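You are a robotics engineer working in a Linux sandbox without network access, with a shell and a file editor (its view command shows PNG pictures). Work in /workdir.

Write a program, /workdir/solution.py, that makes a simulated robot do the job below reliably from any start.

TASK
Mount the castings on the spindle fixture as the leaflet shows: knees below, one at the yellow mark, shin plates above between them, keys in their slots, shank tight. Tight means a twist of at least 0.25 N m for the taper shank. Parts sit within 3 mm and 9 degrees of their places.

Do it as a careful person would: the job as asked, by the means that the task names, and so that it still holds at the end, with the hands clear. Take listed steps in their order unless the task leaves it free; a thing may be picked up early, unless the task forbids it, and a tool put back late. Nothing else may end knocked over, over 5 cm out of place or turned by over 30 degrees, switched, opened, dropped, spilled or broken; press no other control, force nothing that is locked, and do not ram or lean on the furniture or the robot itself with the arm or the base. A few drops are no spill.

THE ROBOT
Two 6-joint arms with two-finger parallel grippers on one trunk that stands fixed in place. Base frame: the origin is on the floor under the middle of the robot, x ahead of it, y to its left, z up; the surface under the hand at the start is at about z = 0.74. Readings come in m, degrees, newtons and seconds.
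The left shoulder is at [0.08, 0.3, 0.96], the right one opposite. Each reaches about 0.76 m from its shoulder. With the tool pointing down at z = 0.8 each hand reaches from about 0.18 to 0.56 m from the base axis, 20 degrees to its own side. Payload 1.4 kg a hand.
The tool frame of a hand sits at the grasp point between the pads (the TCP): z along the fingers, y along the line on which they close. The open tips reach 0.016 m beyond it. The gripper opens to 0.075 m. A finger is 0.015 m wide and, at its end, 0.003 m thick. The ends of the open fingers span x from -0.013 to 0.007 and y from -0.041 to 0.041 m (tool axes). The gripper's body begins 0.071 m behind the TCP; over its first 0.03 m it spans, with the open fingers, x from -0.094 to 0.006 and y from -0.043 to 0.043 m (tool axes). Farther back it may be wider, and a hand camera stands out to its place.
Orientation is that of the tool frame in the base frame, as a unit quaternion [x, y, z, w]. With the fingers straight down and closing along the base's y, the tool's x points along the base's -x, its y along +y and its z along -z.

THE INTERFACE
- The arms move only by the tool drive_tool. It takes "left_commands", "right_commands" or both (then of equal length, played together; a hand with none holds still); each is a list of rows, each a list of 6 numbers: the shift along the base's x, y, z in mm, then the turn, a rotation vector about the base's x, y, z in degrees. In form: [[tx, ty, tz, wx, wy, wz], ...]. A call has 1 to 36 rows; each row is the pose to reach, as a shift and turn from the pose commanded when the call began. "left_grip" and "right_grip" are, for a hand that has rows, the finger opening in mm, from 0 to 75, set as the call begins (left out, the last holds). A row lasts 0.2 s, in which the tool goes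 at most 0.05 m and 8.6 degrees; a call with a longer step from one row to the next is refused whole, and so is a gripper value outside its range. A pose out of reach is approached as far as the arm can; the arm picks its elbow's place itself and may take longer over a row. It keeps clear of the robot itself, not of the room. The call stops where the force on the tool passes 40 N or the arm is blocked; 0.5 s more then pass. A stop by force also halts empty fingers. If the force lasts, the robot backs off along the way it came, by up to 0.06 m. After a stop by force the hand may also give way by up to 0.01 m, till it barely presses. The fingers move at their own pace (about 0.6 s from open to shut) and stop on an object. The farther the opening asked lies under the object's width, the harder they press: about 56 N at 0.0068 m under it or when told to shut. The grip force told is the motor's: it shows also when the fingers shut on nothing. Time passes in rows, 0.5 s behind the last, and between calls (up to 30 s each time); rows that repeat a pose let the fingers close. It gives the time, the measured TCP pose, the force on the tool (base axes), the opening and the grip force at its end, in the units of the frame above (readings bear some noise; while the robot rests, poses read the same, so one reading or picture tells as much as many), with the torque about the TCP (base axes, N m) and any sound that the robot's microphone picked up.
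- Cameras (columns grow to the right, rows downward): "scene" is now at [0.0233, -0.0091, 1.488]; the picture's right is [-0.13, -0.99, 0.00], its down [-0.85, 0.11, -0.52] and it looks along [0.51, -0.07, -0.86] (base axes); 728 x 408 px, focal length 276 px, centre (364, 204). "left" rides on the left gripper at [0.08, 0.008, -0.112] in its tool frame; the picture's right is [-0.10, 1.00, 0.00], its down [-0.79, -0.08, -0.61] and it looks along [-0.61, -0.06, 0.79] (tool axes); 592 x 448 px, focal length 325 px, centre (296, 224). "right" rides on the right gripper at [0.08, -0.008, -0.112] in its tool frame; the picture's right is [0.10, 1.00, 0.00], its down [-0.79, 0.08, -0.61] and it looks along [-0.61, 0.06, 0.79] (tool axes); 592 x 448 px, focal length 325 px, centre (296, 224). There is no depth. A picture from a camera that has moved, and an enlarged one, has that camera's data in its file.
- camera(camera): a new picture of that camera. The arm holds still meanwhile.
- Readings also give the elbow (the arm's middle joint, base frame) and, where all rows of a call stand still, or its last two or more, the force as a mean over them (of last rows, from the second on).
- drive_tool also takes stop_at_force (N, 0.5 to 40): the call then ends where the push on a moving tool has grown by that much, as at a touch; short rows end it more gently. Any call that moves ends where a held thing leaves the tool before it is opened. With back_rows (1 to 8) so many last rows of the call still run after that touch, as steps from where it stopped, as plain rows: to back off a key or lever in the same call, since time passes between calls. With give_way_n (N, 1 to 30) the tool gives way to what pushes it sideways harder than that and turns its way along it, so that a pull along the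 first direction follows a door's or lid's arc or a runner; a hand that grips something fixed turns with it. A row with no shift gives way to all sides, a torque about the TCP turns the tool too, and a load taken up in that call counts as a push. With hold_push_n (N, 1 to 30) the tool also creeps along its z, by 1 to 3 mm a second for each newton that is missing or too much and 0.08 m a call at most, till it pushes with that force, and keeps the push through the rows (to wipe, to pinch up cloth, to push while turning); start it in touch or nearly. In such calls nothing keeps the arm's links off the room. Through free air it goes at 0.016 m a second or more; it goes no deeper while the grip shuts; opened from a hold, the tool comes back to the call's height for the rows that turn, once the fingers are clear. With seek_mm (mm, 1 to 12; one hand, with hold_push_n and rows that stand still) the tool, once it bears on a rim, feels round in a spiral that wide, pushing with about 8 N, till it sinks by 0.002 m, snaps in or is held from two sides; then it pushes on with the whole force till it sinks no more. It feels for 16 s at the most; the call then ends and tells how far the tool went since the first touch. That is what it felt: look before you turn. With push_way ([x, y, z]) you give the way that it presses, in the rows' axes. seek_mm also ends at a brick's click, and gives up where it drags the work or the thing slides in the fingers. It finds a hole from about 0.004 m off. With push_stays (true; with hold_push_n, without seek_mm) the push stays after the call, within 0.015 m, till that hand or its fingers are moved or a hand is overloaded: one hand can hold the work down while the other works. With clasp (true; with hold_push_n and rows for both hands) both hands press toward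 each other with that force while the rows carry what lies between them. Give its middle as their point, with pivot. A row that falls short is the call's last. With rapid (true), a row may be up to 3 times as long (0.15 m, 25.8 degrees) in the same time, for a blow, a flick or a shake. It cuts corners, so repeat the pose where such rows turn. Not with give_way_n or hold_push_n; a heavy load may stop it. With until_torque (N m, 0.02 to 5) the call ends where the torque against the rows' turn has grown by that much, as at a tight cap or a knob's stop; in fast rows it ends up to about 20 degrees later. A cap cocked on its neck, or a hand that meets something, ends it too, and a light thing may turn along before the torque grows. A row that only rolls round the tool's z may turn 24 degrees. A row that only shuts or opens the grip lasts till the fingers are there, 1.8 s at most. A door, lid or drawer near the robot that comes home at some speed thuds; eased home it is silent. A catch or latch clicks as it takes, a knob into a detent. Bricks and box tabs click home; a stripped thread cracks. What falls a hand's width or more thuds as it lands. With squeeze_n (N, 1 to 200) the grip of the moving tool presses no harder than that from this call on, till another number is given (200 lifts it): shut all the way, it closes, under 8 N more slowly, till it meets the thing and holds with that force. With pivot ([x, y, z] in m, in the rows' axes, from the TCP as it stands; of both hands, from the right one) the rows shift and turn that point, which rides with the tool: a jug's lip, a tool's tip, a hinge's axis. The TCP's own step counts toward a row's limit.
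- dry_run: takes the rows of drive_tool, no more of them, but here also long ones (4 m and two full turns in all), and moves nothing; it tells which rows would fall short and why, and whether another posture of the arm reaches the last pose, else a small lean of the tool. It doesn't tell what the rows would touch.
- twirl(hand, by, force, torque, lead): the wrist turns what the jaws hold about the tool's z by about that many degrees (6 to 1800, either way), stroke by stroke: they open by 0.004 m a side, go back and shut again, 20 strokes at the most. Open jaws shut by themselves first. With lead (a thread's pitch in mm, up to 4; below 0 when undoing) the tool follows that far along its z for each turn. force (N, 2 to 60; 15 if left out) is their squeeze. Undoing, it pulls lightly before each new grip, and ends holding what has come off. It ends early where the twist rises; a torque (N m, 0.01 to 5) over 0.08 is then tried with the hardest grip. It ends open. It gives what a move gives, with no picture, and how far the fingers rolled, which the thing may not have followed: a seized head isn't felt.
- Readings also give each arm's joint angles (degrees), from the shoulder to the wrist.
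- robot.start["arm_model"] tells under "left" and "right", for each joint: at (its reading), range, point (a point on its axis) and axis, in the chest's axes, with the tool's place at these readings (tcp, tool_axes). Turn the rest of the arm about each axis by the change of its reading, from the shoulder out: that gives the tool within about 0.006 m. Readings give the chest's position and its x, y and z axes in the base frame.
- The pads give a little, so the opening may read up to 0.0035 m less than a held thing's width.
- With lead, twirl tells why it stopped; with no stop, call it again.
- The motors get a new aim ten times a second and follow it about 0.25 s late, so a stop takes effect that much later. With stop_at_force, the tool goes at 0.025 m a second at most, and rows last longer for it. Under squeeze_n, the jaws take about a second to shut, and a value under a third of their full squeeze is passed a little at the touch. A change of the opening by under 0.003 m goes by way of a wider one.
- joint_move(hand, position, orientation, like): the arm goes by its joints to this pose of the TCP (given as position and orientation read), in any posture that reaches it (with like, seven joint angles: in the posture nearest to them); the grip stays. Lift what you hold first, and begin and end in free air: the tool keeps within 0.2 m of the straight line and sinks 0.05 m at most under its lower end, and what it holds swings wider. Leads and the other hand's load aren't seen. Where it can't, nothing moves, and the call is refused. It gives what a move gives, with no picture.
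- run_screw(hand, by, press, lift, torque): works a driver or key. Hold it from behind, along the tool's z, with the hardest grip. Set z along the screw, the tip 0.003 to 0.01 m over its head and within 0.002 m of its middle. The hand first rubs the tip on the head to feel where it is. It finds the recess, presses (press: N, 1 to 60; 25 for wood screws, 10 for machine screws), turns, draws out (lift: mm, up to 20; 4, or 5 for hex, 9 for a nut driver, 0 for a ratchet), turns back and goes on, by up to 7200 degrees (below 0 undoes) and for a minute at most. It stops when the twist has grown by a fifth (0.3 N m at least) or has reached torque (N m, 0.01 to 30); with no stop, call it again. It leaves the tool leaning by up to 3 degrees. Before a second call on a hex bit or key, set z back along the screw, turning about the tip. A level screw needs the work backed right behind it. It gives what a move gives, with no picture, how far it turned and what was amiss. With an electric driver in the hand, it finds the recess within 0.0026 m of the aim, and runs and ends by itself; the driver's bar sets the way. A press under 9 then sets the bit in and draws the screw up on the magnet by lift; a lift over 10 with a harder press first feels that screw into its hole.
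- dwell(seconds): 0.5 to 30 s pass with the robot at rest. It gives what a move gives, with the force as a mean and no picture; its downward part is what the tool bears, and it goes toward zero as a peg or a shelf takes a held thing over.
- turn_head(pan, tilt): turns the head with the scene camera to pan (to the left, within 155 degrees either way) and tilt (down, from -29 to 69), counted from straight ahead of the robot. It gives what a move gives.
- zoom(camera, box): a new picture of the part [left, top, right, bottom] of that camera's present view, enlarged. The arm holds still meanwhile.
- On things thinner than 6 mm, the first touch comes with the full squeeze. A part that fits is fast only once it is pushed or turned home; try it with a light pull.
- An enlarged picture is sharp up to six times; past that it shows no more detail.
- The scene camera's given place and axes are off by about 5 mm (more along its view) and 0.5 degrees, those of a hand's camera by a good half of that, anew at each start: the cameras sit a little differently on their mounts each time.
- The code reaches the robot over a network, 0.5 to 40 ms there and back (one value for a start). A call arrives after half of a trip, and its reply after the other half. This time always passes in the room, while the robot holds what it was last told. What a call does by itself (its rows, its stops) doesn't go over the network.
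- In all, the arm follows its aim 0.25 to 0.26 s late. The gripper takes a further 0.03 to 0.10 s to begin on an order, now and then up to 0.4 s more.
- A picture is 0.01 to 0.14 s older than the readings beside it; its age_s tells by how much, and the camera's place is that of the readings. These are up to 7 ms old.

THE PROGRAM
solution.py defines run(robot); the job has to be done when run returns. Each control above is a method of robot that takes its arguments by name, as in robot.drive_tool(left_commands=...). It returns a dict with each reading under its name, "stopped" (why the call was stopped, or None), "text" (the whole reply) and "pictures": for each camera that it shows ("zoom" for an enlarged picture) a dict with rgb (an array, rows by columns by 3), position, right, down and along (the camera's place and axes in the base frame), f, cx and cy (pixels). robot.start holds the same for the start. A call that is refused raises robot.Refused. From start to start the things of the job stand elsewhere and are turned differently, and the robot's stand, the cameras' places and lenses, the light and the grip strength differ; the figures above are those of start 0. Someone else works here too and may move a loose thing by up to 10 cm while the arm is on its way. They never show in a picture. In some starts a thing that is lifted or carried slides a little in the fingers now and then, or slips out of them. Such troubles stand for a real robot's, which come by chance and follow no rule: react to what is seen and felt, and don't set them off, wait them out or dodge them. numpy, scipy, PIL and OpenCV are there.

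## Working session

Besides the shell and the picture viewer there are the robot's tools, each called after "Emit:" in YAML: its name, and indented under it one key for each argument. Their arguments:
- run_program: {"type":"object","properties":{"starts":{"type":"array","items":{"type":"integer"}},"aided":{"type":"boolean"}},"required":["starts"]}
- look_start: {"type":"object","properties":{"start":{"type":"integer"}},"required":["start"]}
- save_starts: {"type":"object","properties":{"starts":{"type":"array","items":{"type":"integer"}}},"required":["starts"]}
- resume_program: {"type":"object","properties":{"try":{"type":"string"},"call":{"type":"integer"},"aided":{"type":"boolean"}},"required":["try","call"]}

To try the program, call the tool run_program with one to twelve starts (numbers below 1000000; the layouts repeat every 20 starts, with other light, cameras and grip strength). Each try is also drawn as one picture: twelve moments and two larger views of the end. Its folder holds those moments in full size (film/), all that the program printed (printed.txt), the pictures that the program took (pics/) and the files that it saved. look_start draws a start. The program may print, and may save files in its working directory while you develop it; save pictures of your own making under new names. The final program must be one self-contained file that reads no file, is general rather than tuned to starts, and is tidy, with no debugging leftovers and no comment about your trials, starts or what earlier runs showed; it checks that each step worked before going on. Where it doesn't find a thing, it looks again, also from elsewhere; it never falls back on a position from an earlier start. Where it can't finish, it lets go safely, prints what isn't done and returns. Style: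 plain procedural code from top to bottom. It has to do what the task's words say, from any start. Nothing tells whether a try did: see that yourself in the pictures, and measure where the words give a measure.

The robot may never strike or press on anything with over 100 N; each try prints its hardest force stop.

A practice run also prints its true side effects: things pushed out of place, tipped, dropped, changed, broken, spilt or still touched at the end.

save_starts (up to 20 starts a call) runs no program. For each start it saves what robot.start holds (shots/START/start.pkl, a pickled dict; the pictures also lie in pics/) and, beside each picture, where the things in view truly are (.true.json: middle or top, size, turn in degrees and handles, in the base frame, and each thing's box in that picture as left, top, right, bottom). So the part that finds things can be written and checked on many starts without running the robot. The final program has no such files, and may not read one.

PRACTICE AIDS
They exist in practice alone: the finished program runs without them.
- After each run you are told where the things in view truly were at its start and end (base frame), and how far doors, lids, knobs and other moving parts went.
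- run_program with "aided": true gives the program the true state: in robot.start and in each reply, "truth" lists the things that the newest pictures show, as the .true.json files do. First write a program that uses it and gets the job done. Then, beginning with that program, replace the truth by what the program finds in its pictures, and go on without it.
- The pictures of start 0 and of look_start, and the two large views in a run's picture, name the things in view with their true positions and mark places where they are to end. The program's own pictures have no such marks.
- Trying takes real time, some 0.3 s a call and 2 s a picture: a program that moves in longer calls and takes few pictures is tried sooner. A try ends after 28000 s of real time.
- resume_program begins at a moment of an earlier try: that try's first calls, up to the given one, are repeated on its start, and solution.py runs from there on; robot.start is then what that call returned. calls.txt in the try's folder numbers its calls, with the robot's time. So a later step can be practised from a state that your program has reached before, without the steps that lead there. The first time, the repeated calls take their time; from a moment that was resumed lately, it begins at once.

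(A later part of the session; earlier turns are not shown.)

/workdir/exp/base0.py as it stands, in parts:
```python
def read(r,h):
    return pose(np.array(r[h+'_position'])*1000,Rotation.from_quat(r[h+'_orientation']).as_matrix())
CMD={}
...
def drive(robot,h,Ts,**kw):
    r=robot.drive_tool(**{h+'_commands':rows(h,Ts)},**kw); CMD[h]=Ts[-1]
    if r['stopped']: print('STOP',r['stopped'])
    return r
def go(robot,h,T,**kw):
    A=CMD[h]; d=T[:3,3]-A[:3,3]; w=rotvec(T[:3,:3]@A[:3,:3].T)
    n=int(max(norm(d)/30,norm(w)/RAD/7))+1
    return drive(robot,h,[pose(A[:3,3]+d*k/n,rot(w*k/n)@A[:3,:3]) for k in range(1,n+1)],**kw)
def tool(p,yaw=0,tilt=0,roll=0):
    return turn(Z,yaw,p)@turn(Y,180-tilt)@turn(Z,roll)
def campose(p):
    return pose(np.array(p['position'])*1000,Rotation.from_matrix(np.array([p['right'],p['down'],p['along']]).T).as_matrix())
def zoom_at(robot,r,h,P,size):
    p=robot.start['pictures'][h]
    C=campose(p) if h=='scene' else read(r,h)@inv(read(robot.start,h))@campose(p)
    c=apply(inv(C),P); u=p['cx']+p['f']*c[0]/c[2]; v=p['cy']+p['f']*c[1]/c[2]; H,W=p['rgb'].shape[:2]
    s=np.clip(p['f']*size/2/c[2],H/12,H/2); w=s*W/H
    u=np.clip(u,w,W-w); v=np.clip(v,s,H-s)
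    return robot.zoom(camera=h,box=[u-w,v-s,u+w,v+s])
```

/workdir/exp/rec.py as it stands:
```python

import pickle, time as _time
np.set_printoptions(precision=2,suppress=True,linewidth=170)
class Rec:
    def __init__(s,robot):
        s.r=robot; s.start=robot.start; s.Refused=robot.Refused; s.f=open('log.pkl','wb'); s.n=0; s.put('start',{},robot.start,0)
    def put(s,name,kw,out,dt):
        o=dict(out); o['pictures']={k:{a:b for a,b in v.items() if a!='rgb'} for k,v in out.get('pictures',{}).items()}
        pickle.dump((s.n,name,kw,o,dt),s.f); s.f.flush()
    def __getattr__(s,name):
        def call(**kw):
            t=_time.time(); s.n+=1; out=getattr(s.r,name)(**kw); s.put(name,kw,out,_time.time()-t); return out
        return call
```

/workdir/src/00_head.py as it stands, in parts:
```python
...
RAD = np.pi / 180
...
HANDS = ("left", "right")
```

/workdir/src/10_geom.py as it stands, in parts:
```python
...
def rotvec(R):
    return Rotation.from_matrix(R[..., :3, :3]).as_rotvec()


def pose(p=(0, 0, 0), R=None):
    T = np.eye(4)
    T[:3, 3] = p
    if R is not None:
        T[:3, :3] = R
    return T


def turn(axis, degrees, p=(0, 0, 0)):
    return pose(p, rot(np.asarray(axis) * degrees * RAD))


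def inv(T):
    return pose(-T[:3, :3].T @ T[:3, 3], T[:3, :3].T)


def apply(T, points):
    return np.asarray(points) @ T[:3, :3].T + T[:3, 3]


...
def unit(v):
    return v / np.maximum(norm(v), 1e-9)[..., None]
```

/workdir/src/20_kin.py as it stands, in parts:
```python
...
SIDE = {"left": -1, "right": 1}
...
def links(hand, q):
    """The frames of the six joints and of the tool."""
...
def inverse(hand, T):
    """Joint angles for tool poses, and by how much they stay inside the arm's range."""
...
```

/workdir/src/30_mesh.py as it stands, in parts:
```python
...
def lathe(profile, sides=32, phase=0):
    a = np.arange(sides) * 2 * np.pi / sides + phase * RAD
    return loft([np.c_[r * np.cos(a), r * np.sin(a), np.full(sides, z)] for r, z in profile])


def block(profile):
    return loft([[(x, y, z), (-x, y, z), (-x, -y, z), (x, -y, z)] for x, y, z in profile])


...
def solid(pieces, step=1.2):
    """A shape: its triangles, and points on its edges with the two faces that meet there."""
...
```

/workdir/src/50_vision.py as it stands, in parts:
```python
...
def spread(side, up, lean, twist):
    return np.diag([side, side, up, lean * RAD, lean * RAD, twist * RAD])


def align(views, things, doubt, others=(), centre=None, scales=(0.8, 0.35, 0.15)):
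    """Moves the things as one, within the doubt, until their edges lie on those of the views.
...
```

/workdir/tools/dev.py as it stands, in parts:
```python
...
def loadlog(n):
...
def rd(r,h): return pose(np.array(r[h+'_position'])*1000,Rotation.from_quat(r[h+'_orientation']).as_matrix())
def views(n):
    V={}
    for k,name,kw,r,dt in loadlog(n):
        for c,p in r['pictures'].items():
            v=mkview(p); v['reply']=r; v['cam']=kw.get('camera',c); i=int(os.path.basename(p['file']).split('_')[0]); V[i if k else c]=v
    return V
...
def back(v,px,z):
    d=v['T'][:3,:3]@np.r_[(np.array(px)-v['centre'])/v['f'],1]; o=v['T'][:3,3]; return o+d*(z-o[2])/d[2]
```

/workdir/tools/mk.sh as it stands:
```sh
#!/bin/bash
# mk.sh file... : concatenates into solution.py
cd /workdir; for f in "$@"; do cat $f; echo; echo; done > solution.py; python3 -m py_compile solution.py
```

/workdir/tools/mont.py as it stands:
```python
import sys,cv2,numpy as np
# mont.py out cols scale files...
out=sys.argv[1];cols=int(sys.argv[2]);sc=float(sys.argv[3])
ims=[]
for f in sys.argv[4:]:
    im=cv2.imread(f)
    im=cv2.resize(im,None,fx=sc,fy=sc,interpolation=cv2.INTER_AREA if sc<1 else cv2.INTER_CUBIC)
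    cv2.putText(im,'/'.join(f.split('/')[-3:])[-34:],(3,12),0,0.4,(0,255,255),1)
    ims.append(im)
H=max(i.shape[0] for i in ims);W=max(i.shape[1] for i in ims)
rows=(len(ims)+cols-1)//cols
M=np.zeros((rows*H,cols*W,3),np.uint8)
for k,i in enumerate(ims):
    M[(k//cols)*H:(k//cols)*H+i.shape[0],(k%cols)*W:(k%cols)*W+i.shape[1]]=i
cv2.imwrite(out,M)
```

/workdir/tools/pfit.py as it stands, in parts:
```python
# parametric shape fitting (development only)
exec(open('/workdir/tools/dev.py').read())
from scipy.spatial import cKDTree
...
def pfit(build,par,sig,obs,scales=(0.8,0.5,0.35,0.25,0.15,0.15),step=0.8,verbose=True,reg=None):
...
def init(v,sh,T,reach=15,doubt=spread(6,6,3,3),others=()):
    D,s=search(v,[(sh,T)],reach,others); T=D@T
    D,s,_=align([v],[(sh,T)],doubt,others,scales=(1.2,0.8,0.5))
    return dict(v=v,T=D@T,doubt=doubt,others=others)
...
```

View /workdir/tmp/a.png

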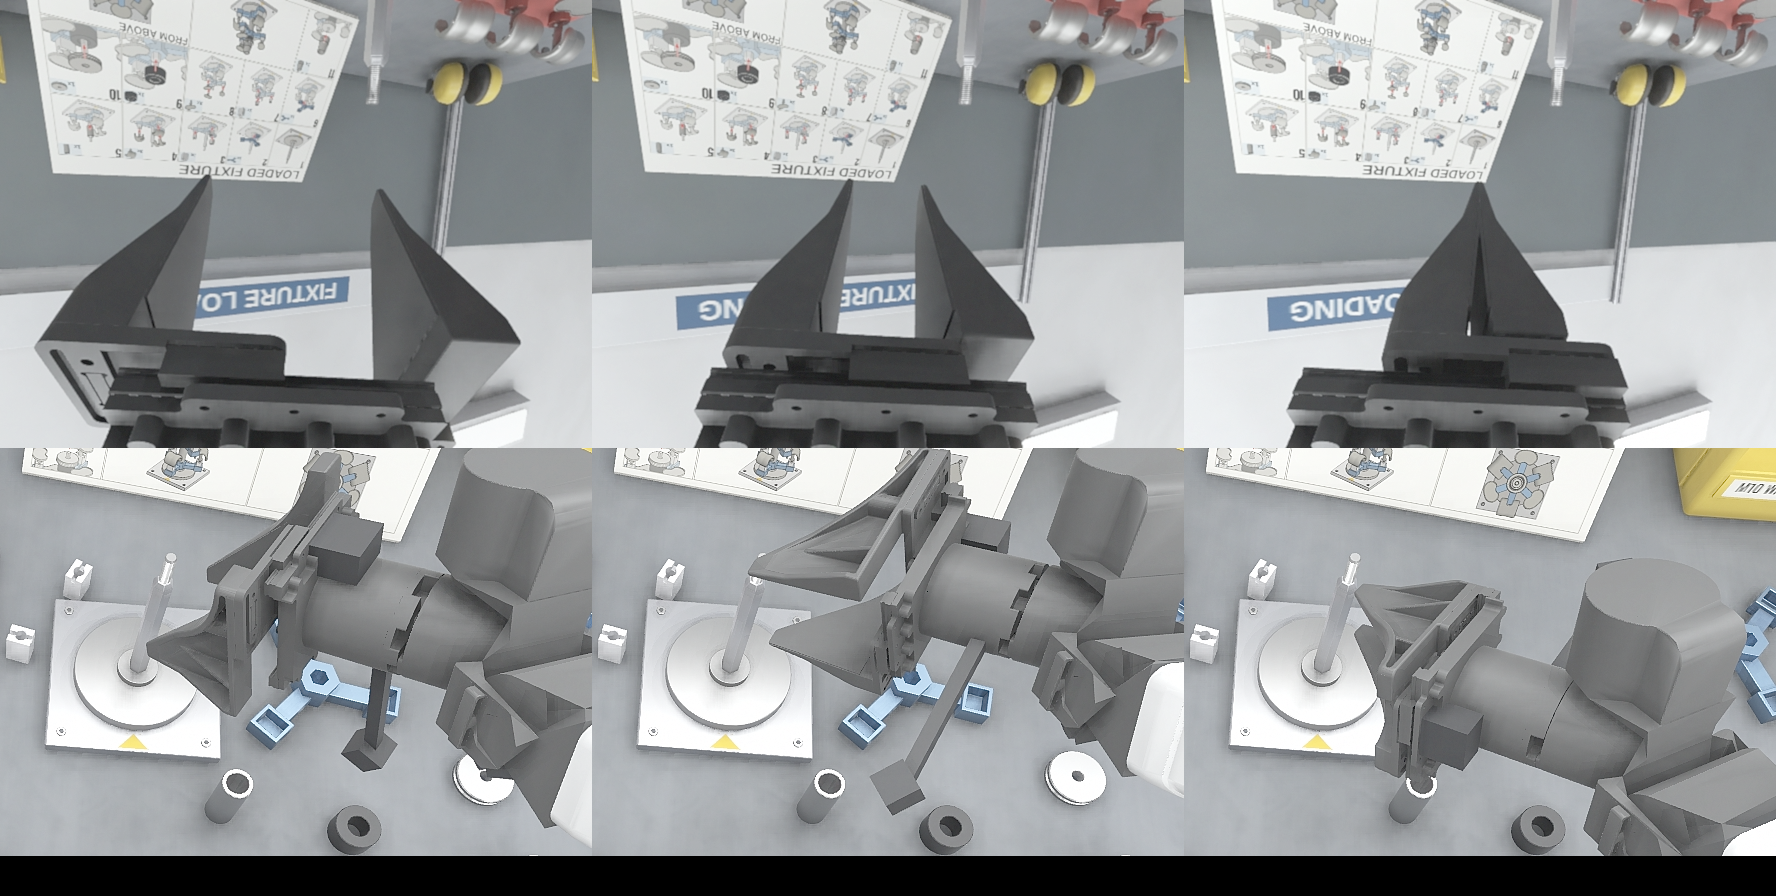

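```bash
cd /workdir; python3 - <<'E'
s=open('tools/dev.py').read()
s=s.replace("""    for k,name,kw,r,dt in loadlog(n):
""","""    for k,name,kw,r,dt in loadlog(n):
        if 'left_position' in r: state=r; hist=(hist if k else [])+[r]
""").replace("v['reply']=r;","v['reply']=r; v['state']=state; v['hist']=hist; v['call']=k;")
open('tools/dev.py','w').write(s)
E
cat > src/40_parts.py <<'E'
def fixture_shape():
    heads = [lathe([(5.2, 10), (5.2, 11.2), (0, 11.2)], 12) + (x, y, 0) for x in (-70.2, 70.2) for y in (-70.2, 70.2)]
    return solid([block([(0, 0, 1), (85, 85, 1), (85, 85, 9.8), (0, 0, 9.8)]),
                  lathe([(63, 9.8), (62, 9.8), (62, 21.2), (19.9, 21.2), (19.9, 28), (0, 28)], 48),
                  lathe([(10, 28), (9.24, 28), (9.24, 158), (6.3, 163.3), (0, 163.3)], 6),
                  lathe([(4.6, 163.3), (4.6, 191.2), (4, 192.2), (0, 192.2)], 16), *heads], 1.6)
E
cat > tmp/t.py <<'E'
exec(open('/workdir/tools/pfit.py').read())
sh=fixture_shape(); out={}
for n,F in (((5,17),pose((459.6,-92.4,740))),((5,1),pose((497,52,740)))):
    V=views(n); ids=[i for i in V if isinstance(i,int)][:73]
    o=init(V[ids[0]],sh,F,30); D,s,_=align([V[ids[0]]],[(sh,o['T'])],spread(6,6,1,1)); T=D@o['T']; print('scene',T[:3,3],rotvec(T)/RAD,s)
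    F=pose((*T[:2,3],740)); data=[]
    for i in ids[1:]:
        v=V[i]; o=init(v,sh,F,35,spread(8,8,3,3)); D,s,_=align([v],[(sh,o['T'])],spread(8,8,3,3),scales=(1.5,.8)); T=D@o['T']
        D,s,firm=align([v],[(sh,T)],spread(8,8,3,3),scales=(.8,.4,.3)); T=D@T
        C=F@inv(T)@v['T']; h=v['cam']; R=rd(v['state'],h); Tt=C@inv(v['T'])@R
        data.append(dict(h=h,C=C,C0=v['T'],R=R,s=s,firm=firm,qs=np.array([inverse(h,rd(r,h))[0] for r in v['hist']]),err=np.r_[Tt[:3,3]-R[:3,3],rotvec(Tt@inv(R))/RAD]))
        if n[1]==17 and len(data)<20: print(i,h,round(s,2),data[-1]['qs'][-1]/RAD,data[-1]['err'])
    out[n]=data
pickle.dump(out,open('tmp/cal.pkl','wb'))
E
python3 tmp/t.py
cat > tmp/t2.py <<'E'
exec(open('/workdir/tools/pfit.py').read())
out=pickle.load(open('tmp/cal.pkl','rb'))
def jac(h,q):
    Ls=links(h,q); s=SIDE[h]; ax=np.array([L[:3,:3]@a for L,a in zip(Ls,(Z*s,Y,Y,Y,X*s,Z*s))]); P=np.array([L[:3,3] for L in Ls])
    J=np.c_[np.cross(ax,P[6]-P[:6]),ax].T
    com=[P[0],(P[1]+P[2])/2,(P[2]+P[3])/2,apply(Ls[3],(0,0,55)),P[4],apply(Ls[5],(5,0,75))]; m=[0,1.4,1.0,.47,.4,.7]
    tau=np.array([sum(m[k]*9.81e-3*np.cross(ax[j],com[k]-P[j])@-Z for k in range(j,6)) for j in range(6)])
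    return J,tau
for n,data in out.items():
  for h in HANDS:
    D=[d for d in data if d['h']==h and d['s']>.42]
    for model in ('off','off grav','off grav dir','off grav sgn'):
        A=[];b=[];W=np.r_[1,1,1,[1/.3/RAD]*3]
        for d in D:
            J,tau=jac(h,d['qs'][-1]); R=d['R'][:3,:3]; 
            play=np.zeros(6)
            for a,c in zip(d['qs'][:-1],d['qs'][1:]): play=np.clip(play-(c-a),-.3*RAD,.3*RAD)
            lever=d['R'][:3,3]-d['C0'][:3,3]
            cols=[J*RAD*2,np.r_[R*3,np.zeros((3,3))],np.r_[np.cross(R.T,lever).T,R]*.3*RAD,np.r_[np.diag([6,6,2]),np.zeros((3,3))]]
            if 'grav' in model: cols.append(J*tau*RAD*np.array([0,.3,.3,1,1,1]))
            if 'dir' in model: cols.append(J*play/.3)
            if 'sgn' in model: cols.append(J*np.tanh(tau/.05)*RAD)
            A.append(np.hstack(cols)*W[:,None]); b.append(np.r_[d['err'][:3],d['err'][3:]*RAD]*W)
        A=np.vstack(A);b=np.concatenate(b);w=np.ones(len(b))
        for it in range(5):
            x=np.linalg.solve((A.T*w)@A+np.eye(A.shape[1]),A.T@(w*b)); r=b-A@x; w=np.repeat(1/(1+(r.reshape(-1,6)**2).mean(1)),6)
        r=r.reshape(-1,6)/W; r[:,3:]/=RAD
        print(n,h,len(D),model,'med',np.median(abs(r),0)*1.48,'off',x[:6]*2,'mnt',x[6:9]*3,'ex',x[15:])
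E
python3 tmp/t2.py
```

```text
scene [458.59 -91.96 740.77] [ 0.3  -0.08  0.53] 0.7356905030111308
6 left 0.66 [ 33.87  14.93 103.71  30.99  81.84 -49.7 ] [12.54 11.21 -1.14 -0.41  1.43  2.02]
9 left 0.7 [37.64 18.26 78.07 49.63 74.87 53.19] [ 8.87 13.57 -4.17  0.2   1.45  1.58]
11 left 0.68 [ 25.52  33.27  77.1   54.56  62.33 -69.  ] [10.76  8.23  0.65  0.49  1.55  2.02]
13 left 0.72 [ 25.22  33.26  77.06  54.75  62.28 -69.24] [11.11 10.27  0.46  0.31  1.57  1.98]
16 left 0.71 [ 24.73  33.05  78.02  54.56  62.29 -69.71] [11.06  9.99  0.61  0.32  1.55  1.99]
18 left 0.72 [ 24.11  32.99  78.37  54.91  62.4  -70.49] [11.28 10.53  0.46  0.32  1.63  2.02]
20 left 0.7 [ 24.32  33.    78.34  54.87  62.32 -70.34] [12.11 12.59  0.56  0.3   1.54  2.2 ]
22 left 0.71 [ 24.64  33.1   77.69  55.07  62.3  -70.1 ] [12.09 12.42  0.61  0.31  1.54  2.19]
24 left 0.72 [ 25.35  33.04  77.55  54.96  62.37 -69.32] [12.39 12.45  0.63  0.34  1.58  2.19]
26 left 0.71 [ 25.07  35.1   74.28  55.89  62.28 -69.44] [11.03 11.01  0.94  0.32  1.54  2.03]
28 left 0.71 [ 25.32  34.22  76.55  55.3   62.33 -69.31] [12.18 12.19  0.05  0.41  1.62  2.18]
31 left 0.72 [ 25.3   33.94  78.71  53.32  62.28 -69.29] [12.1  12.19  0.13  0.35  1.59  2.18]
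33 left 0.71 [ 25.25  33.71  77.8   54.48  62.27 -69.35] [11.99 12.03  0.36  0.38  1.58  2.15]
36 left 0.71 [53.72 42.5  38.45 78.01 97.72 44.92] [ 9.67 15.13 -1.98 -0.29  1.1   1.83]
38 left 0.69 [ 18.15  32.74  76.26  49.56  52.15 -72.96] [11.21  9.52  0.83  0.18  2.01  1.72]
41 left 0.7 [35.99 31.73 68.23 55.34 66.52 24.03] [11.65 12.65 -1.2   0.82  2.01  1.84]
44 left 0.65 [ 46.07   2.08 115.36  15.91  89.76  74.03] [10.61 13.66 -4.1  -0.37  2.07  1.46]
47 left 0.69 [ 40.04  11.66  96.81  39.22  79.8  -71.91] [ 9.33  7.94 -1.73 -0.14  1.61  1.81]
50 left 0.62 [ 45.39   0.39 121.04  22.16  83.36   4.29] [12.36 12.84 -0.05  0.27  2.09  1.44]
scene [496.94  52.85 731.15] [-0.24  0.39  0.36] 0.7165806682842047
(5, 17) left 36 off med [0.99 0.96 0.74 0.12 0.09 0.14] off [-0.13 -0.12 -0.02  0.88 -0.21  1.96] mnt [-0.87  3.02 -1.44] ex []
(5, 17) left 36 off grav med [0.89 0.98 0.66 0.07 0.07 0.18] off [-0.09 -0.02 -1.02  0.9  -0.27  2.  ] mnt [-0.75  2.96  0.13] ex [ 0.   -0.02  0.52  0.12  1.24  0.12]
(5, 17) left 36 off grav dir med [0.43 0.6  0.65 0.05 0.08 0.14] off [-0.07  0.32 -1.17  0.91 -0.31  2.  ] mnt [-0.59  3.08 -0.56] ex [ 0.   -0.08  0.57  0.01  1.13  0.1   0.14 -0.01  0.01 -0.01  0.11  0.06]
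(5, 17) left 36 off grav sgn med [0.87 0.95 0.65 0.06 0.04 0.16] off [-0.11 -0.06 -0.82  0.71 -0.32  2.  ] mnt [-0.69  2.98  0.46] ex [ 0.   -0.01  0.52  0.2   0.77  0.01  0.   -0.02 -0.21  0.18  0.15  0.23]
(5, 17) right 36 off med [0.46 0.88 0.98 0.1  0.11 0.39] off [-0.01  0.11 -0.02 -0.71  0.34  2.07] mnt [ 1.3   1.18 -1.02] ex []
(5, 17) right 36 off grav med [0.31 0.54 0.83 0.08 0.13 0.38] off [ 0.04 -0.23  0.52 -0.68  0.31  2.11] mnt [ 1.36  1.22 -0.74] ex [ 0.    0.1  -0.4   0.41 -0.07 -0.22]
(5, 17) right 36 off grav dir med [0.48 0.62 0.8  0.08 0.16 0.35] off [ 0.09  0.01  0.56 -0.62  0.34  2.13] mnt [ 1.32  1.19 -1.39] ex [ 0.    0.06 -0.51  0.33  0.01 -0.27  0.11  0.04  0.01  0.01  0.03 -0.02]
(5, 17) right 36 off grav sgn med [0.31 0.54 0.79 0.08 0.12 0.33] off [ 0.07 -0.19  0.43 -0.75  0.33  2.19] mnt [ 1.26  1.24 -0.88] ex [ 0.    0.09 -0.38  0.37  0.04 -0.03  0.   -0.05  0.11  0.07 -0.02 -0.59]
(5, 1) left 36 off med [0.92 1.42 0.53 0.1  0.3  0.16] off [-0.03 -0.07  0.08  2.57  0.52 -3.06] mnt [-6.08  0.32  5.46] ex []
(5, 1) left 36 off grav med [0.57 1.45 0.57 0.11 0.12 0.2 ] off [ 0.24 -0.12 -0.36  2.32  0.96 -2.77] mnt [-6.37  0.74  5.56] ex [ 0.    0.05  0.33  0.5  -0.69  0.05]
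(5, 1) left 36 off grav dir med [0.44 0.42 0.29 0.09 0.12 0.06] off [ 0.26 -0.05 -0.68  2.33  0.89 -2.78] mnt [-6.54  0.8   5.63] ex [ 0.    0.07  0.47  0.47 -0.71  0.03  0.14  0.04 -0.02 -0.04  0.04  0.05]
(5, 1) left 36 off grav sgn med [0.57 1.44 0.57 0.11 0.13 0.19] off [ 0.24 -0.08 -0.29  2.27  0.91 -2.71] mnt [-6.38  0.74  5.53] ex [ 0.    0.04  0.35  0.4  -0.74  0.01  0.   -0.02 -0.07  0.05  0.08  0.25]
(5, 1) right 36 off med [0.61 1.39 0.72 0.11 0.11 0.16] off [-0.81 -0.06  0.27  0.15 -1.72 -0.75] mnt [-1.37 -3.18  5.54] ex []
(5, 1) right 36 off grav med [0.67 1.41 0.72 0.1  0.09 0.16] off [-0.81 -0.54  0.64  0.12 -1.71 -0.74] mnt [-1.4  -3.3   5.48] ex [ 0.    0.1  -0.19  0.28 -0.02 -0.02]
(5, 1) right 36 off grav dir med [0.39 0.86 0.63 0.14 0.09 0.15] off [-0.92 -0.33  0.57  0.15 -1.84 -0.82] mnt [-1.66 -3.33  4.54] ex [ 0.    0.09 -0.21  0.17 -0.05 -0.13  0.16  0.03  0.    0.01  0.12  0.04]
(5, 1) right 36 off grav sgn med [0.67 1.41 0.71 0.1  0.1  0.16] off [-0.81 -0.48  0.54  0.08 -1.73 -0.75] mnt [-1.39 -3.31  5.55] ex [ 0.    0.11 -0.2   0.3  -0.28 -0.01  0.   -0.12  0.14  0.02  0.08 -0.05]
```

```bash
cd /workdir
cat > exp/e4.py <<'E'
def run(robot):
    robot=Rec(robot)
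    for h in HANDS: CMD[h]=read(robot.start,h)
    h='right'; eye=campose(robot.start['pictures']['scene'])[:3,3]
    P=np.array([380,-60,1020.]); ray=unit(P-eye); z=unit(np.cross(Z,ray)); 
    go(robot,h,tool((380,-250,1020),20,40))
    for roll in (-90,-45,0,45,90):
        T=pose(P,np.array([ray,np.cross(z,ray),z]).T)@turn(Z,roll)@pose((44,0,40)); print(inverse(h,T)[1]/RAD)
        r=go(robot,h,T); zoom_at(robot,r,'scene',P,170)
    r=go(robot,h,tool((330,-110,1030),55,55),right_grip=0)
    h='left'; E=np.array([11,9,-1.])
    go(robot,h,tool((450,400,900),-30,10),left_grip=0)
    r=go(robot,h,tool((548,350,860),-85,50)); r=go(robot,h,tool((548,350,830),-95,55)); zoom_at(robot,r,h,(548,263,781),110)
    r=go(robot,h,tool((468,350,830),-95,55)); zoom_at(robot,r,h,(468,260,775),100)
    r=go(robot,h,tool((468,350,900),-60,40))
    for P in ((548,263,804),(468,260,792)):
        P=P-E
        r=go(robot,h,tool(P+Z*70,-9,20),left_grip=75); zoom_at(robot,r,h,P-Z*15,110)
        r=go(robot,h,tool(P+Z*10,-9,20));r=go(robot,h,tool(P,-9,20)); zoom_at(robot,r,h,P-Z*15,110)
        r=drive(robot,h,[CMD[h]],left_grip=0); print(r['left_grip_width'],r['left_grasp_force'],r['time_s']); zoom_at(robot,r,h,P-Z*15,110)
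        r=go(robot,h,tool(P+Z*100,-9,20))
        Q=np.array([380,40,1000.])
        for yaw,tilt,roll in((-40,20,0),(-40,20,60),(-40,20,110),(-40,20,-50),(-40,20,-105),(-70,80,-100),(-70,80,0),(-70,80,90)):
            T=tool(Q,yaw,tilt,roll); print(inverse(h,T)[1]/RAD)
            r=go(robot,h,T); zoom_at(robot,r,'right',apply(T,(5,0,15)),120)
            if roll in(0,110,-105,-100): zoom_at(robot,r,'scene',Q,120)
        zoom_at(robot,r,h,apply(T,(5,0,15)),90)
        go(robot,h,tool((400,450,900),20,20)); go(robot,h,tool((P[0]-100,500,800),20,20)); drive(robot,h,[CMD[h]],left_grip=75); r=go(robot,h,tool((400,450,900),20,20))
    zoom_at(robot,r,h,(410,500,760),200)
E
tools/mk.sh src/00* src/10* src/20* exp/rec.py exp/base0.py exp/e4.py
```

```text
(no output)
```

Emit:
run_program:
  starts: [17]
  aided: true

```text
start 17: the program ran to its end; ended at 103 s after 88 calls; force stops 0; side effects: none; picture: runs/006_start17/film.png
truly, at the start (base frame, m): star deck middle [0.466, -0.274, 0.752], turned 108.0 degrees; socket bush middle [0.331, 0.119, 0.757], turned -111.0 degrees; small knee casting middle [0.548, 0.263, 0.781], turned -97.0 degrees; socket bush middle [0.386, 0.132, 0.757], turned 103.0 degrees; small knee casting middle [0.551, 0.178, 0.781], turned -89.0 degrees; socket bush middle [0.552, -0.037, 0.757], turned -26.0 degrees; small knee casting middle [0.554, 0.093, 0.781], turned -81.0 degrees; star deck middle [0.53, -0.535, 0.752], turned 52.0 degrees; socket bush middle [0.356, 0.317, 0.757], turned -159.0 degrees; small shin plate middle [0.468, 0.26, 0.77], turned -97.0 degrees; socket bush middle [0.47, 0.017, 0.757], turned 77.0 degrees; small shin plate middle [0.471, 0.175, 0.77], turned -89.0 degrees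; socket bush middle [0.303, 0.359, 0.757], turned -44.0 degrees; small shin plate middle [0.474, 0.09, 0.77], turned -81.0 degrees; spacer tube middle [0.314, -0.185, 0.772], turned 127.0 degrees; collar middle [0.301, -0.307, 0.751], turned -14.0 degrees
truly, at the end (base frame, m): star deck middle [0.466, -0.274, 0.752], turned 108.0 degrees; socket bush middle [0.331, 0.119, 0.757], turned -111.0 degrees; small knee casting middle [0.548, 0.263, 0.781], turned -97.0 degrees; socket bush middle [0.386, 0.132, 0.757], turned 103.0 degrees; small knee casting middle [0.551, 0.178, 0.781], turned -89.0 degrees; socket bush middle [0.552, -0.037, 0.757], turned -26.0 degrees; small knee casting middle [0.554, 0.093, 0.781], turned -81.0 degrees; star deck middle [0.53, -0.535, 0.752], turned 52.0 degrees; socket bush middle [0.356, 0.317, 0.757], turned -159.0 degrees; small shin plate middle [0.468, 0.26, 0.77], turned -97.0 degrees; socket bush middle [0.47, 0.017, 0.757], turned 77.0 degrees; small shin plate middle [0.471, 0.175, 0.77], turned -89.0 degrees; socket bush middle [0.303, 0.359, 0.757], turned -44.0 degrees; small shin plate middle [0.474, 0.09, 0.77], turned -81.0 degrees; spacer tube middle [0.314, -0.185, 0.772], turned 127.0 degrees; collar middle [0.301, -0.307, 0.751], turned -14.0 degrees
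-11.357402758987405
23.414984025743532
23.414984025743543
23.414984025743532
23.414984025743543
0.0 37.6 30.0
21.874225402342013
26.072752372070564
13.478053133525703
24.726321653456953
20.612211426812262
31.21374802601592
35.908623730808245
19.28201071743634
0.0 38.5 69.3
21.874225402342013
26.072752372070564
13.478053133525703
24.726321653456953
20.612211426812262
31.21374802601592
35.908623730808245
19.28201071743634
```

```bash
cd /workdir; R=$(ls -d runs/* | tail -1)/pics; ls $R/*zoom.png | xargs -n1 basename | tr '\n' ' '; python3 tools/mont.py tmp/b.png 4 0.7 $(ls $R/*zoom.png | sed -n 6,23p); python3 - <<E
import cv2,glob,numpy as np
f=sorted(glob.glob('$R/*zoom.png'))
ims=[(255*(cv2.imread(f[i])/255.)**.55).astype('u1') for i in (0,2,3,4)]
cv2.imwrite('/workdir/tmp/a.png',np.vstack([np.hstack(ims[i:i+2]) for i in (0,2)]))
E
```

```text
004_zoom.png 006_zoom.png 008_zoom.png 011_zoom.png 013_zoom.png 019_zoom.png 021_zoom.png 025_zoom.png 028_zoom.png 031_zoom.png 034_zoom.png 035_zoom.png 038_zoom.png 040_zoom.png 041_zoom.png 044_zoom.png 046_zoom.png 047_zoom.png 049_zoom.png 050_zoom.png 053_zoom.png 054_zoom.png 056_zoom.png 057_zoom.png 065_zoom.png 068_zoom.png 070_zoom.png 074_zoom.png 075_zoom.png 077_zoom.png 079_zoom.png 080_zoom.png 083_zoom.png 085_zoom.png 086_zoom.png 088_zoom.png 089_zoom.png 092_zoom.png 093_zoom.png 095_zoom.png 096_zoom.png 102_zoom.png 
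```

View /workdir/tmp/a.png

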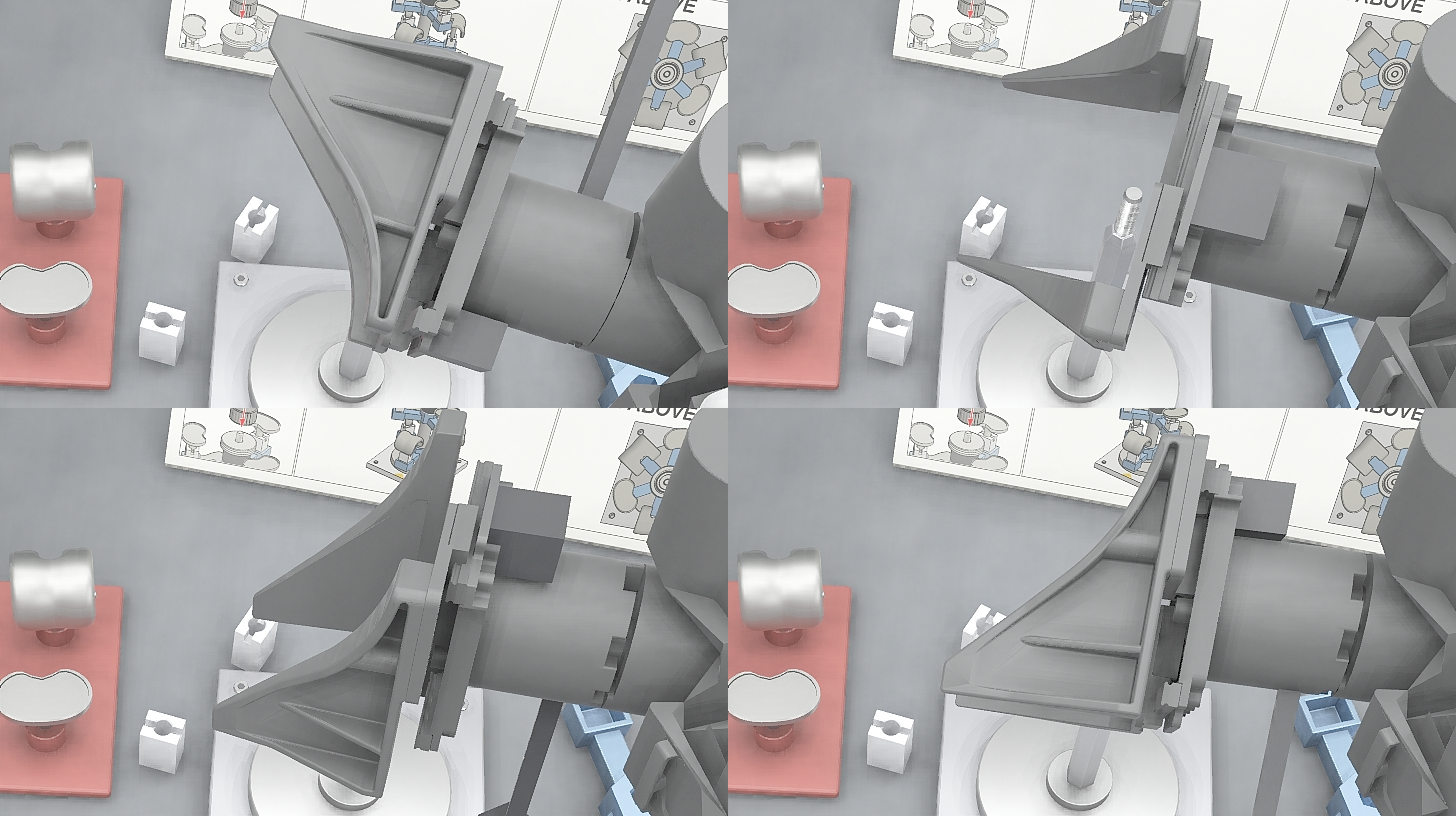

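View /workdir/tmp/b.png

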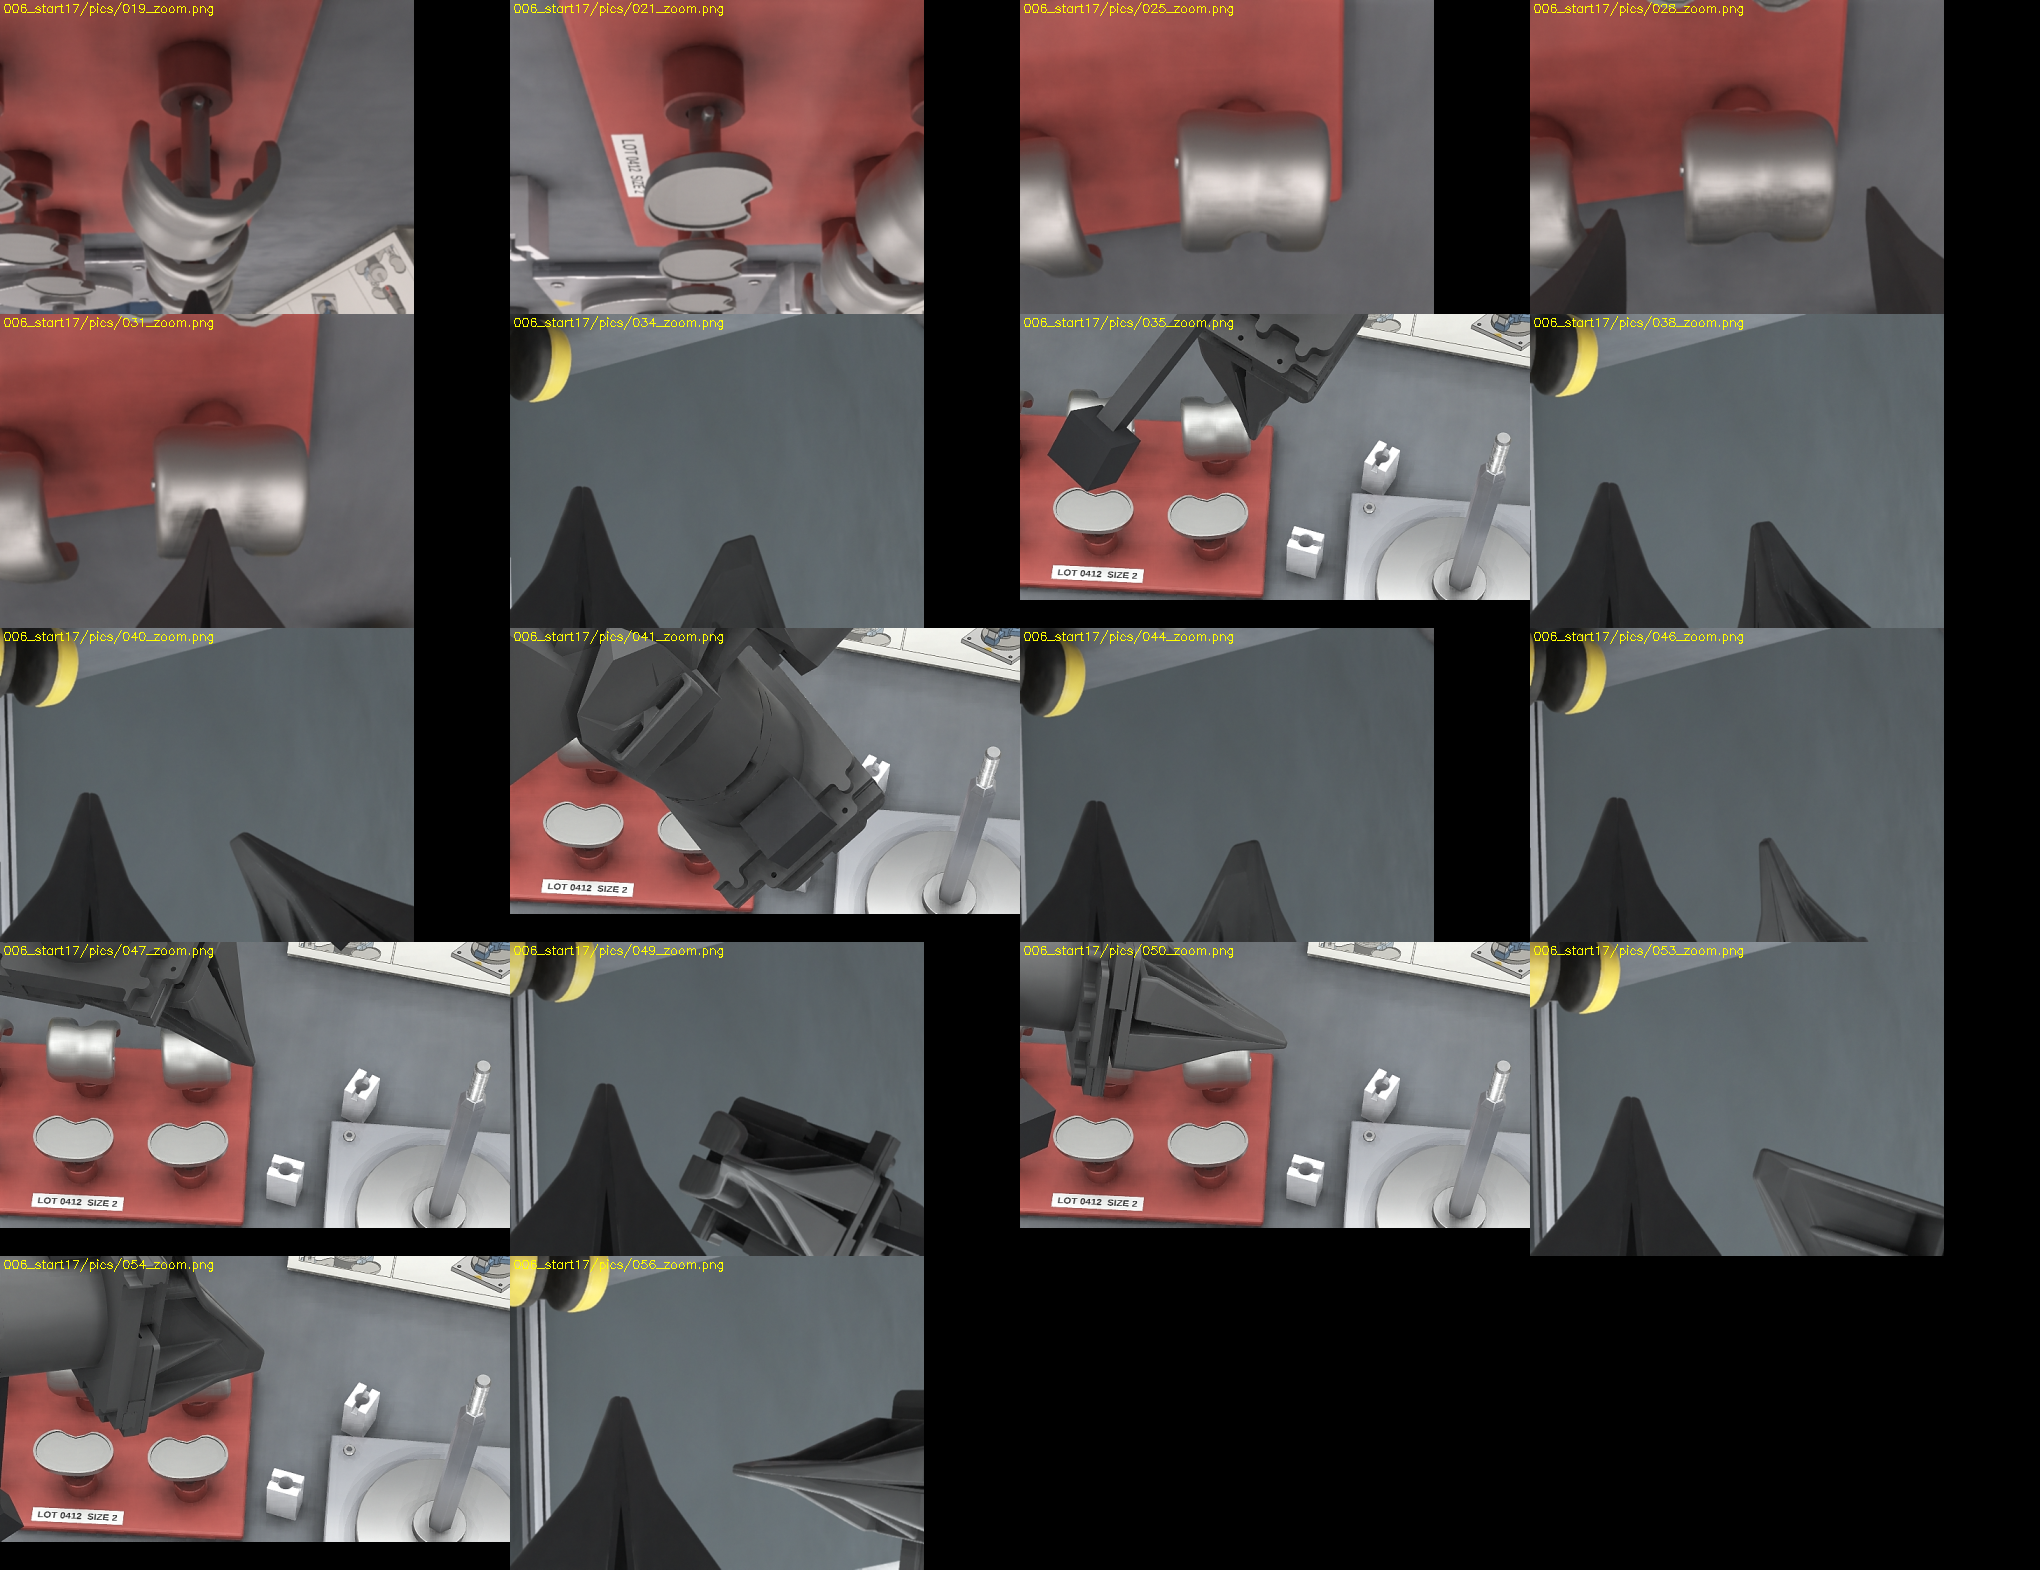

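```bash
cd /workdir; cat > tmp/t.py <<'E'
exec(open('/workdir/tools/pfit.py').read())
L=loadlog(6)
for k,name,kw,r,dt in L[1:28]:
    if name=='drive_tool':
        h='left' if 'left_commands' in kw else 'right'
        ex=[l for l in r['text'].split('\n') if not l.startswith(('left_','right_','time_s','chest','head')) and 'allow' not in l]
        if ex or h=='left': print(k,h,r[h+'_position'],r[h+'_joint angles'],r['stopped'],ex)
V=views(6)
for i,pts in ((4,[(278,14),(270,45),(270,88),(352,240),(350,335),(380,352),(503,66),(470,55),(527,120),(445,333),(510,320),(490,372),(510,173),(640,212),(600,335)]),(13,[(215,285),(218,255),(229,298),(410,318),(440,28),(483,30),(380,140),(515,68),(567,75),(660,140),(630,300)])):
    v=V[i]; T=rd(v['state'],'right'); u=dict(v,T=turn(X,90)@inv(T)@v['T']); print(u['T'][:3,3])
    for y in (-38,0,38): print(y,[tuple((back(u,p,y)[:2]*(1,-1)).round().astype(int).tolist()) for p in pts])
v=V[8]; T=rd(v['state'],'right'); u=dict(v,T=turn(Y,-90)@inv(T)@v['T']); print(u['T'][:3,3])
pts=[(230,255),(230,263),(280,283),(360,345),(398,350),(274,85),(276,74),(330,62),(440,10),(430,110),(485,38),(455,305),(473,145),(557,162),(535,240)]
for x in (0,-44,-90): print(x,[tuple((back(u,p,x)[:2]*(-1,1)).round().astype(int).tolist()) for p in pts])
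E
python3 tmp/t.py
```

```text
2 right [0.4181, -0.0367, 1.0457] [21.6, 15.3, 0.0, 144.5, -75.5, 35.4, -117.3] None ['right hand out of reach, approached as far as the arm can: row 24 (row 24: joint 6 at its end (1 is at the shoulder); short by 0.01 m and 8.0 degrees)']
13 left [0.4484, 0.399, 0.9021] [-12.8, 29.9, 0.0, 83.4, 58.9, 83.4, -42.1] None []
14 left [0.5428, 0.3511, 0.8626] [-17.1, 63.1, 0.0, 40.7, 87.4, 42.8, -104.8] None ['left hand out of reach, approached as far as the arm can: row 10 (row 10: joint 4 at its end (1 is at the shoulder); short by 0.005 m and 3.0 degrees)']
15 left [0.5417, 0.3499, 0.8599] [-17.0, 63.5, 0.0, 40.7, 87.6, 42.8, -105.4] None ['left hand out of reach, approached as far as the arm can: row 1 (row 1: joint 4 at its end (1 is at the shoulder); short by 0.012 m and 5.0 degrees)']
17 left [0.4641, 0.3484, 0.8555] [-20.1, 43.5, 0.0, 79.4, 72.7, 43.0, -109.8] None []
19 left [0.4637, 0.3518, 0.9257] [-14.0, 18.0, 0.0, 98.0, 44.8, 61.1, -58.5] None []
20 left [0.5305, 0.2551, 0.9045] [7.6, 44.6, 0.0, 59.2, 62.4, 97.9, 6.5] None []
22 left [0.5321, 0.2546, 0.8472] [7.7, 46.6, 0.0, 68.8, 50.7, 98.1, 6.8] None []
23 left [0.5309, 0.2543, 0.8362] [7.8, 47.1, 0.0, 70.5, 48.6, 98.1, 6.8] None []
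25 left [0.5312, 0.255, 0.8345] [7.7, 47.4, 0.0, 70.4, 48.5, 98.2, 6.8] None []
27 left [0.531, 0.2549, 0.9327] [7.7, 45.7, 0.0, 50.9, 69.9, 98.2, 6.7] None []
[-114.47   30.95 -582.55]
-38 [(12, 21), (0, 20), (-15, 15), (-59, -33), (-93, -45), (-96, -58), (17, -66), (18, -53), (2, -81), (-81, -79), (-69, -101), (-90, -101), (-18, -82), (-17, -133), (-64, -135)]
0 [(20, 25), (8, 24), (-8, 19), (-55, -33), (-92, -46), (-95, -60), (27, -68), (27, -54), (10, -84), (-79, -83), (-66, -106), (-88, -106), (-11, -85), (-11, -140), (-61, -143)]
38 [(29, 28), (16, 28), (-1, 22), (-51, -34), (-90, -47), (-93, -62), (36, -71), (36, -56), (18, -88), (-77, -86), (-63, -111), (-87, -111), (-5, -89), (-4, -147), (-57, -150)]
[ 25.87  37.57 592.15]
-38 [(-2, 27), (-15, 28), (3, 20), (1, -62), (-122, -52), (-123, -70), (-73, -35), (-110, -87), (-109, -109), (-88, -153), (-20, -155)]
0 [(0, 24), (-13, 24), (5, 17), (2, -61), (-113, -51), (-114, -68), (-67, -35), (-101, -84), (-101, -105), (-81, -146), (-18, -148)]
38 [(2, 20), (-10, 20), (6, 13), (4, -59), (-104, -50), (-105, -67), (-61, -35), (-93, -81), (-93, -100), (-74, -139), (-15, -140)]
[  84.43   65.88 -627.47]
0 [(22, 35), (21, 38), (-4, 41), (-47, 60), (-64, 58), (21, -41), (22, -46), (-1, -55), (-41, -85), (-48, -45), (-63, -78), (-82, 33), (-71, -34), (-107, -35), (-108, -2)]
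-44 [(14, 37), (13, 40), (-10, 43), (-49, 60), (-65, 58), (14, -34), (14, -38), (-6, -47), (-44, -74), (-51, -37), (-64, -68), (-83, 35), (-71, -27), (-105, -28), (-106, 3)]
-90 [(6, 39), (6, 42), (-16, 45), (-52, 60), (-67, 59), (6, -26), (6, -30), (-13, -38), (-47, -63), (-54, -29), (-66, -57), (-83, 37), (-73, -20), (-104, -20), (-104, 8)]
```

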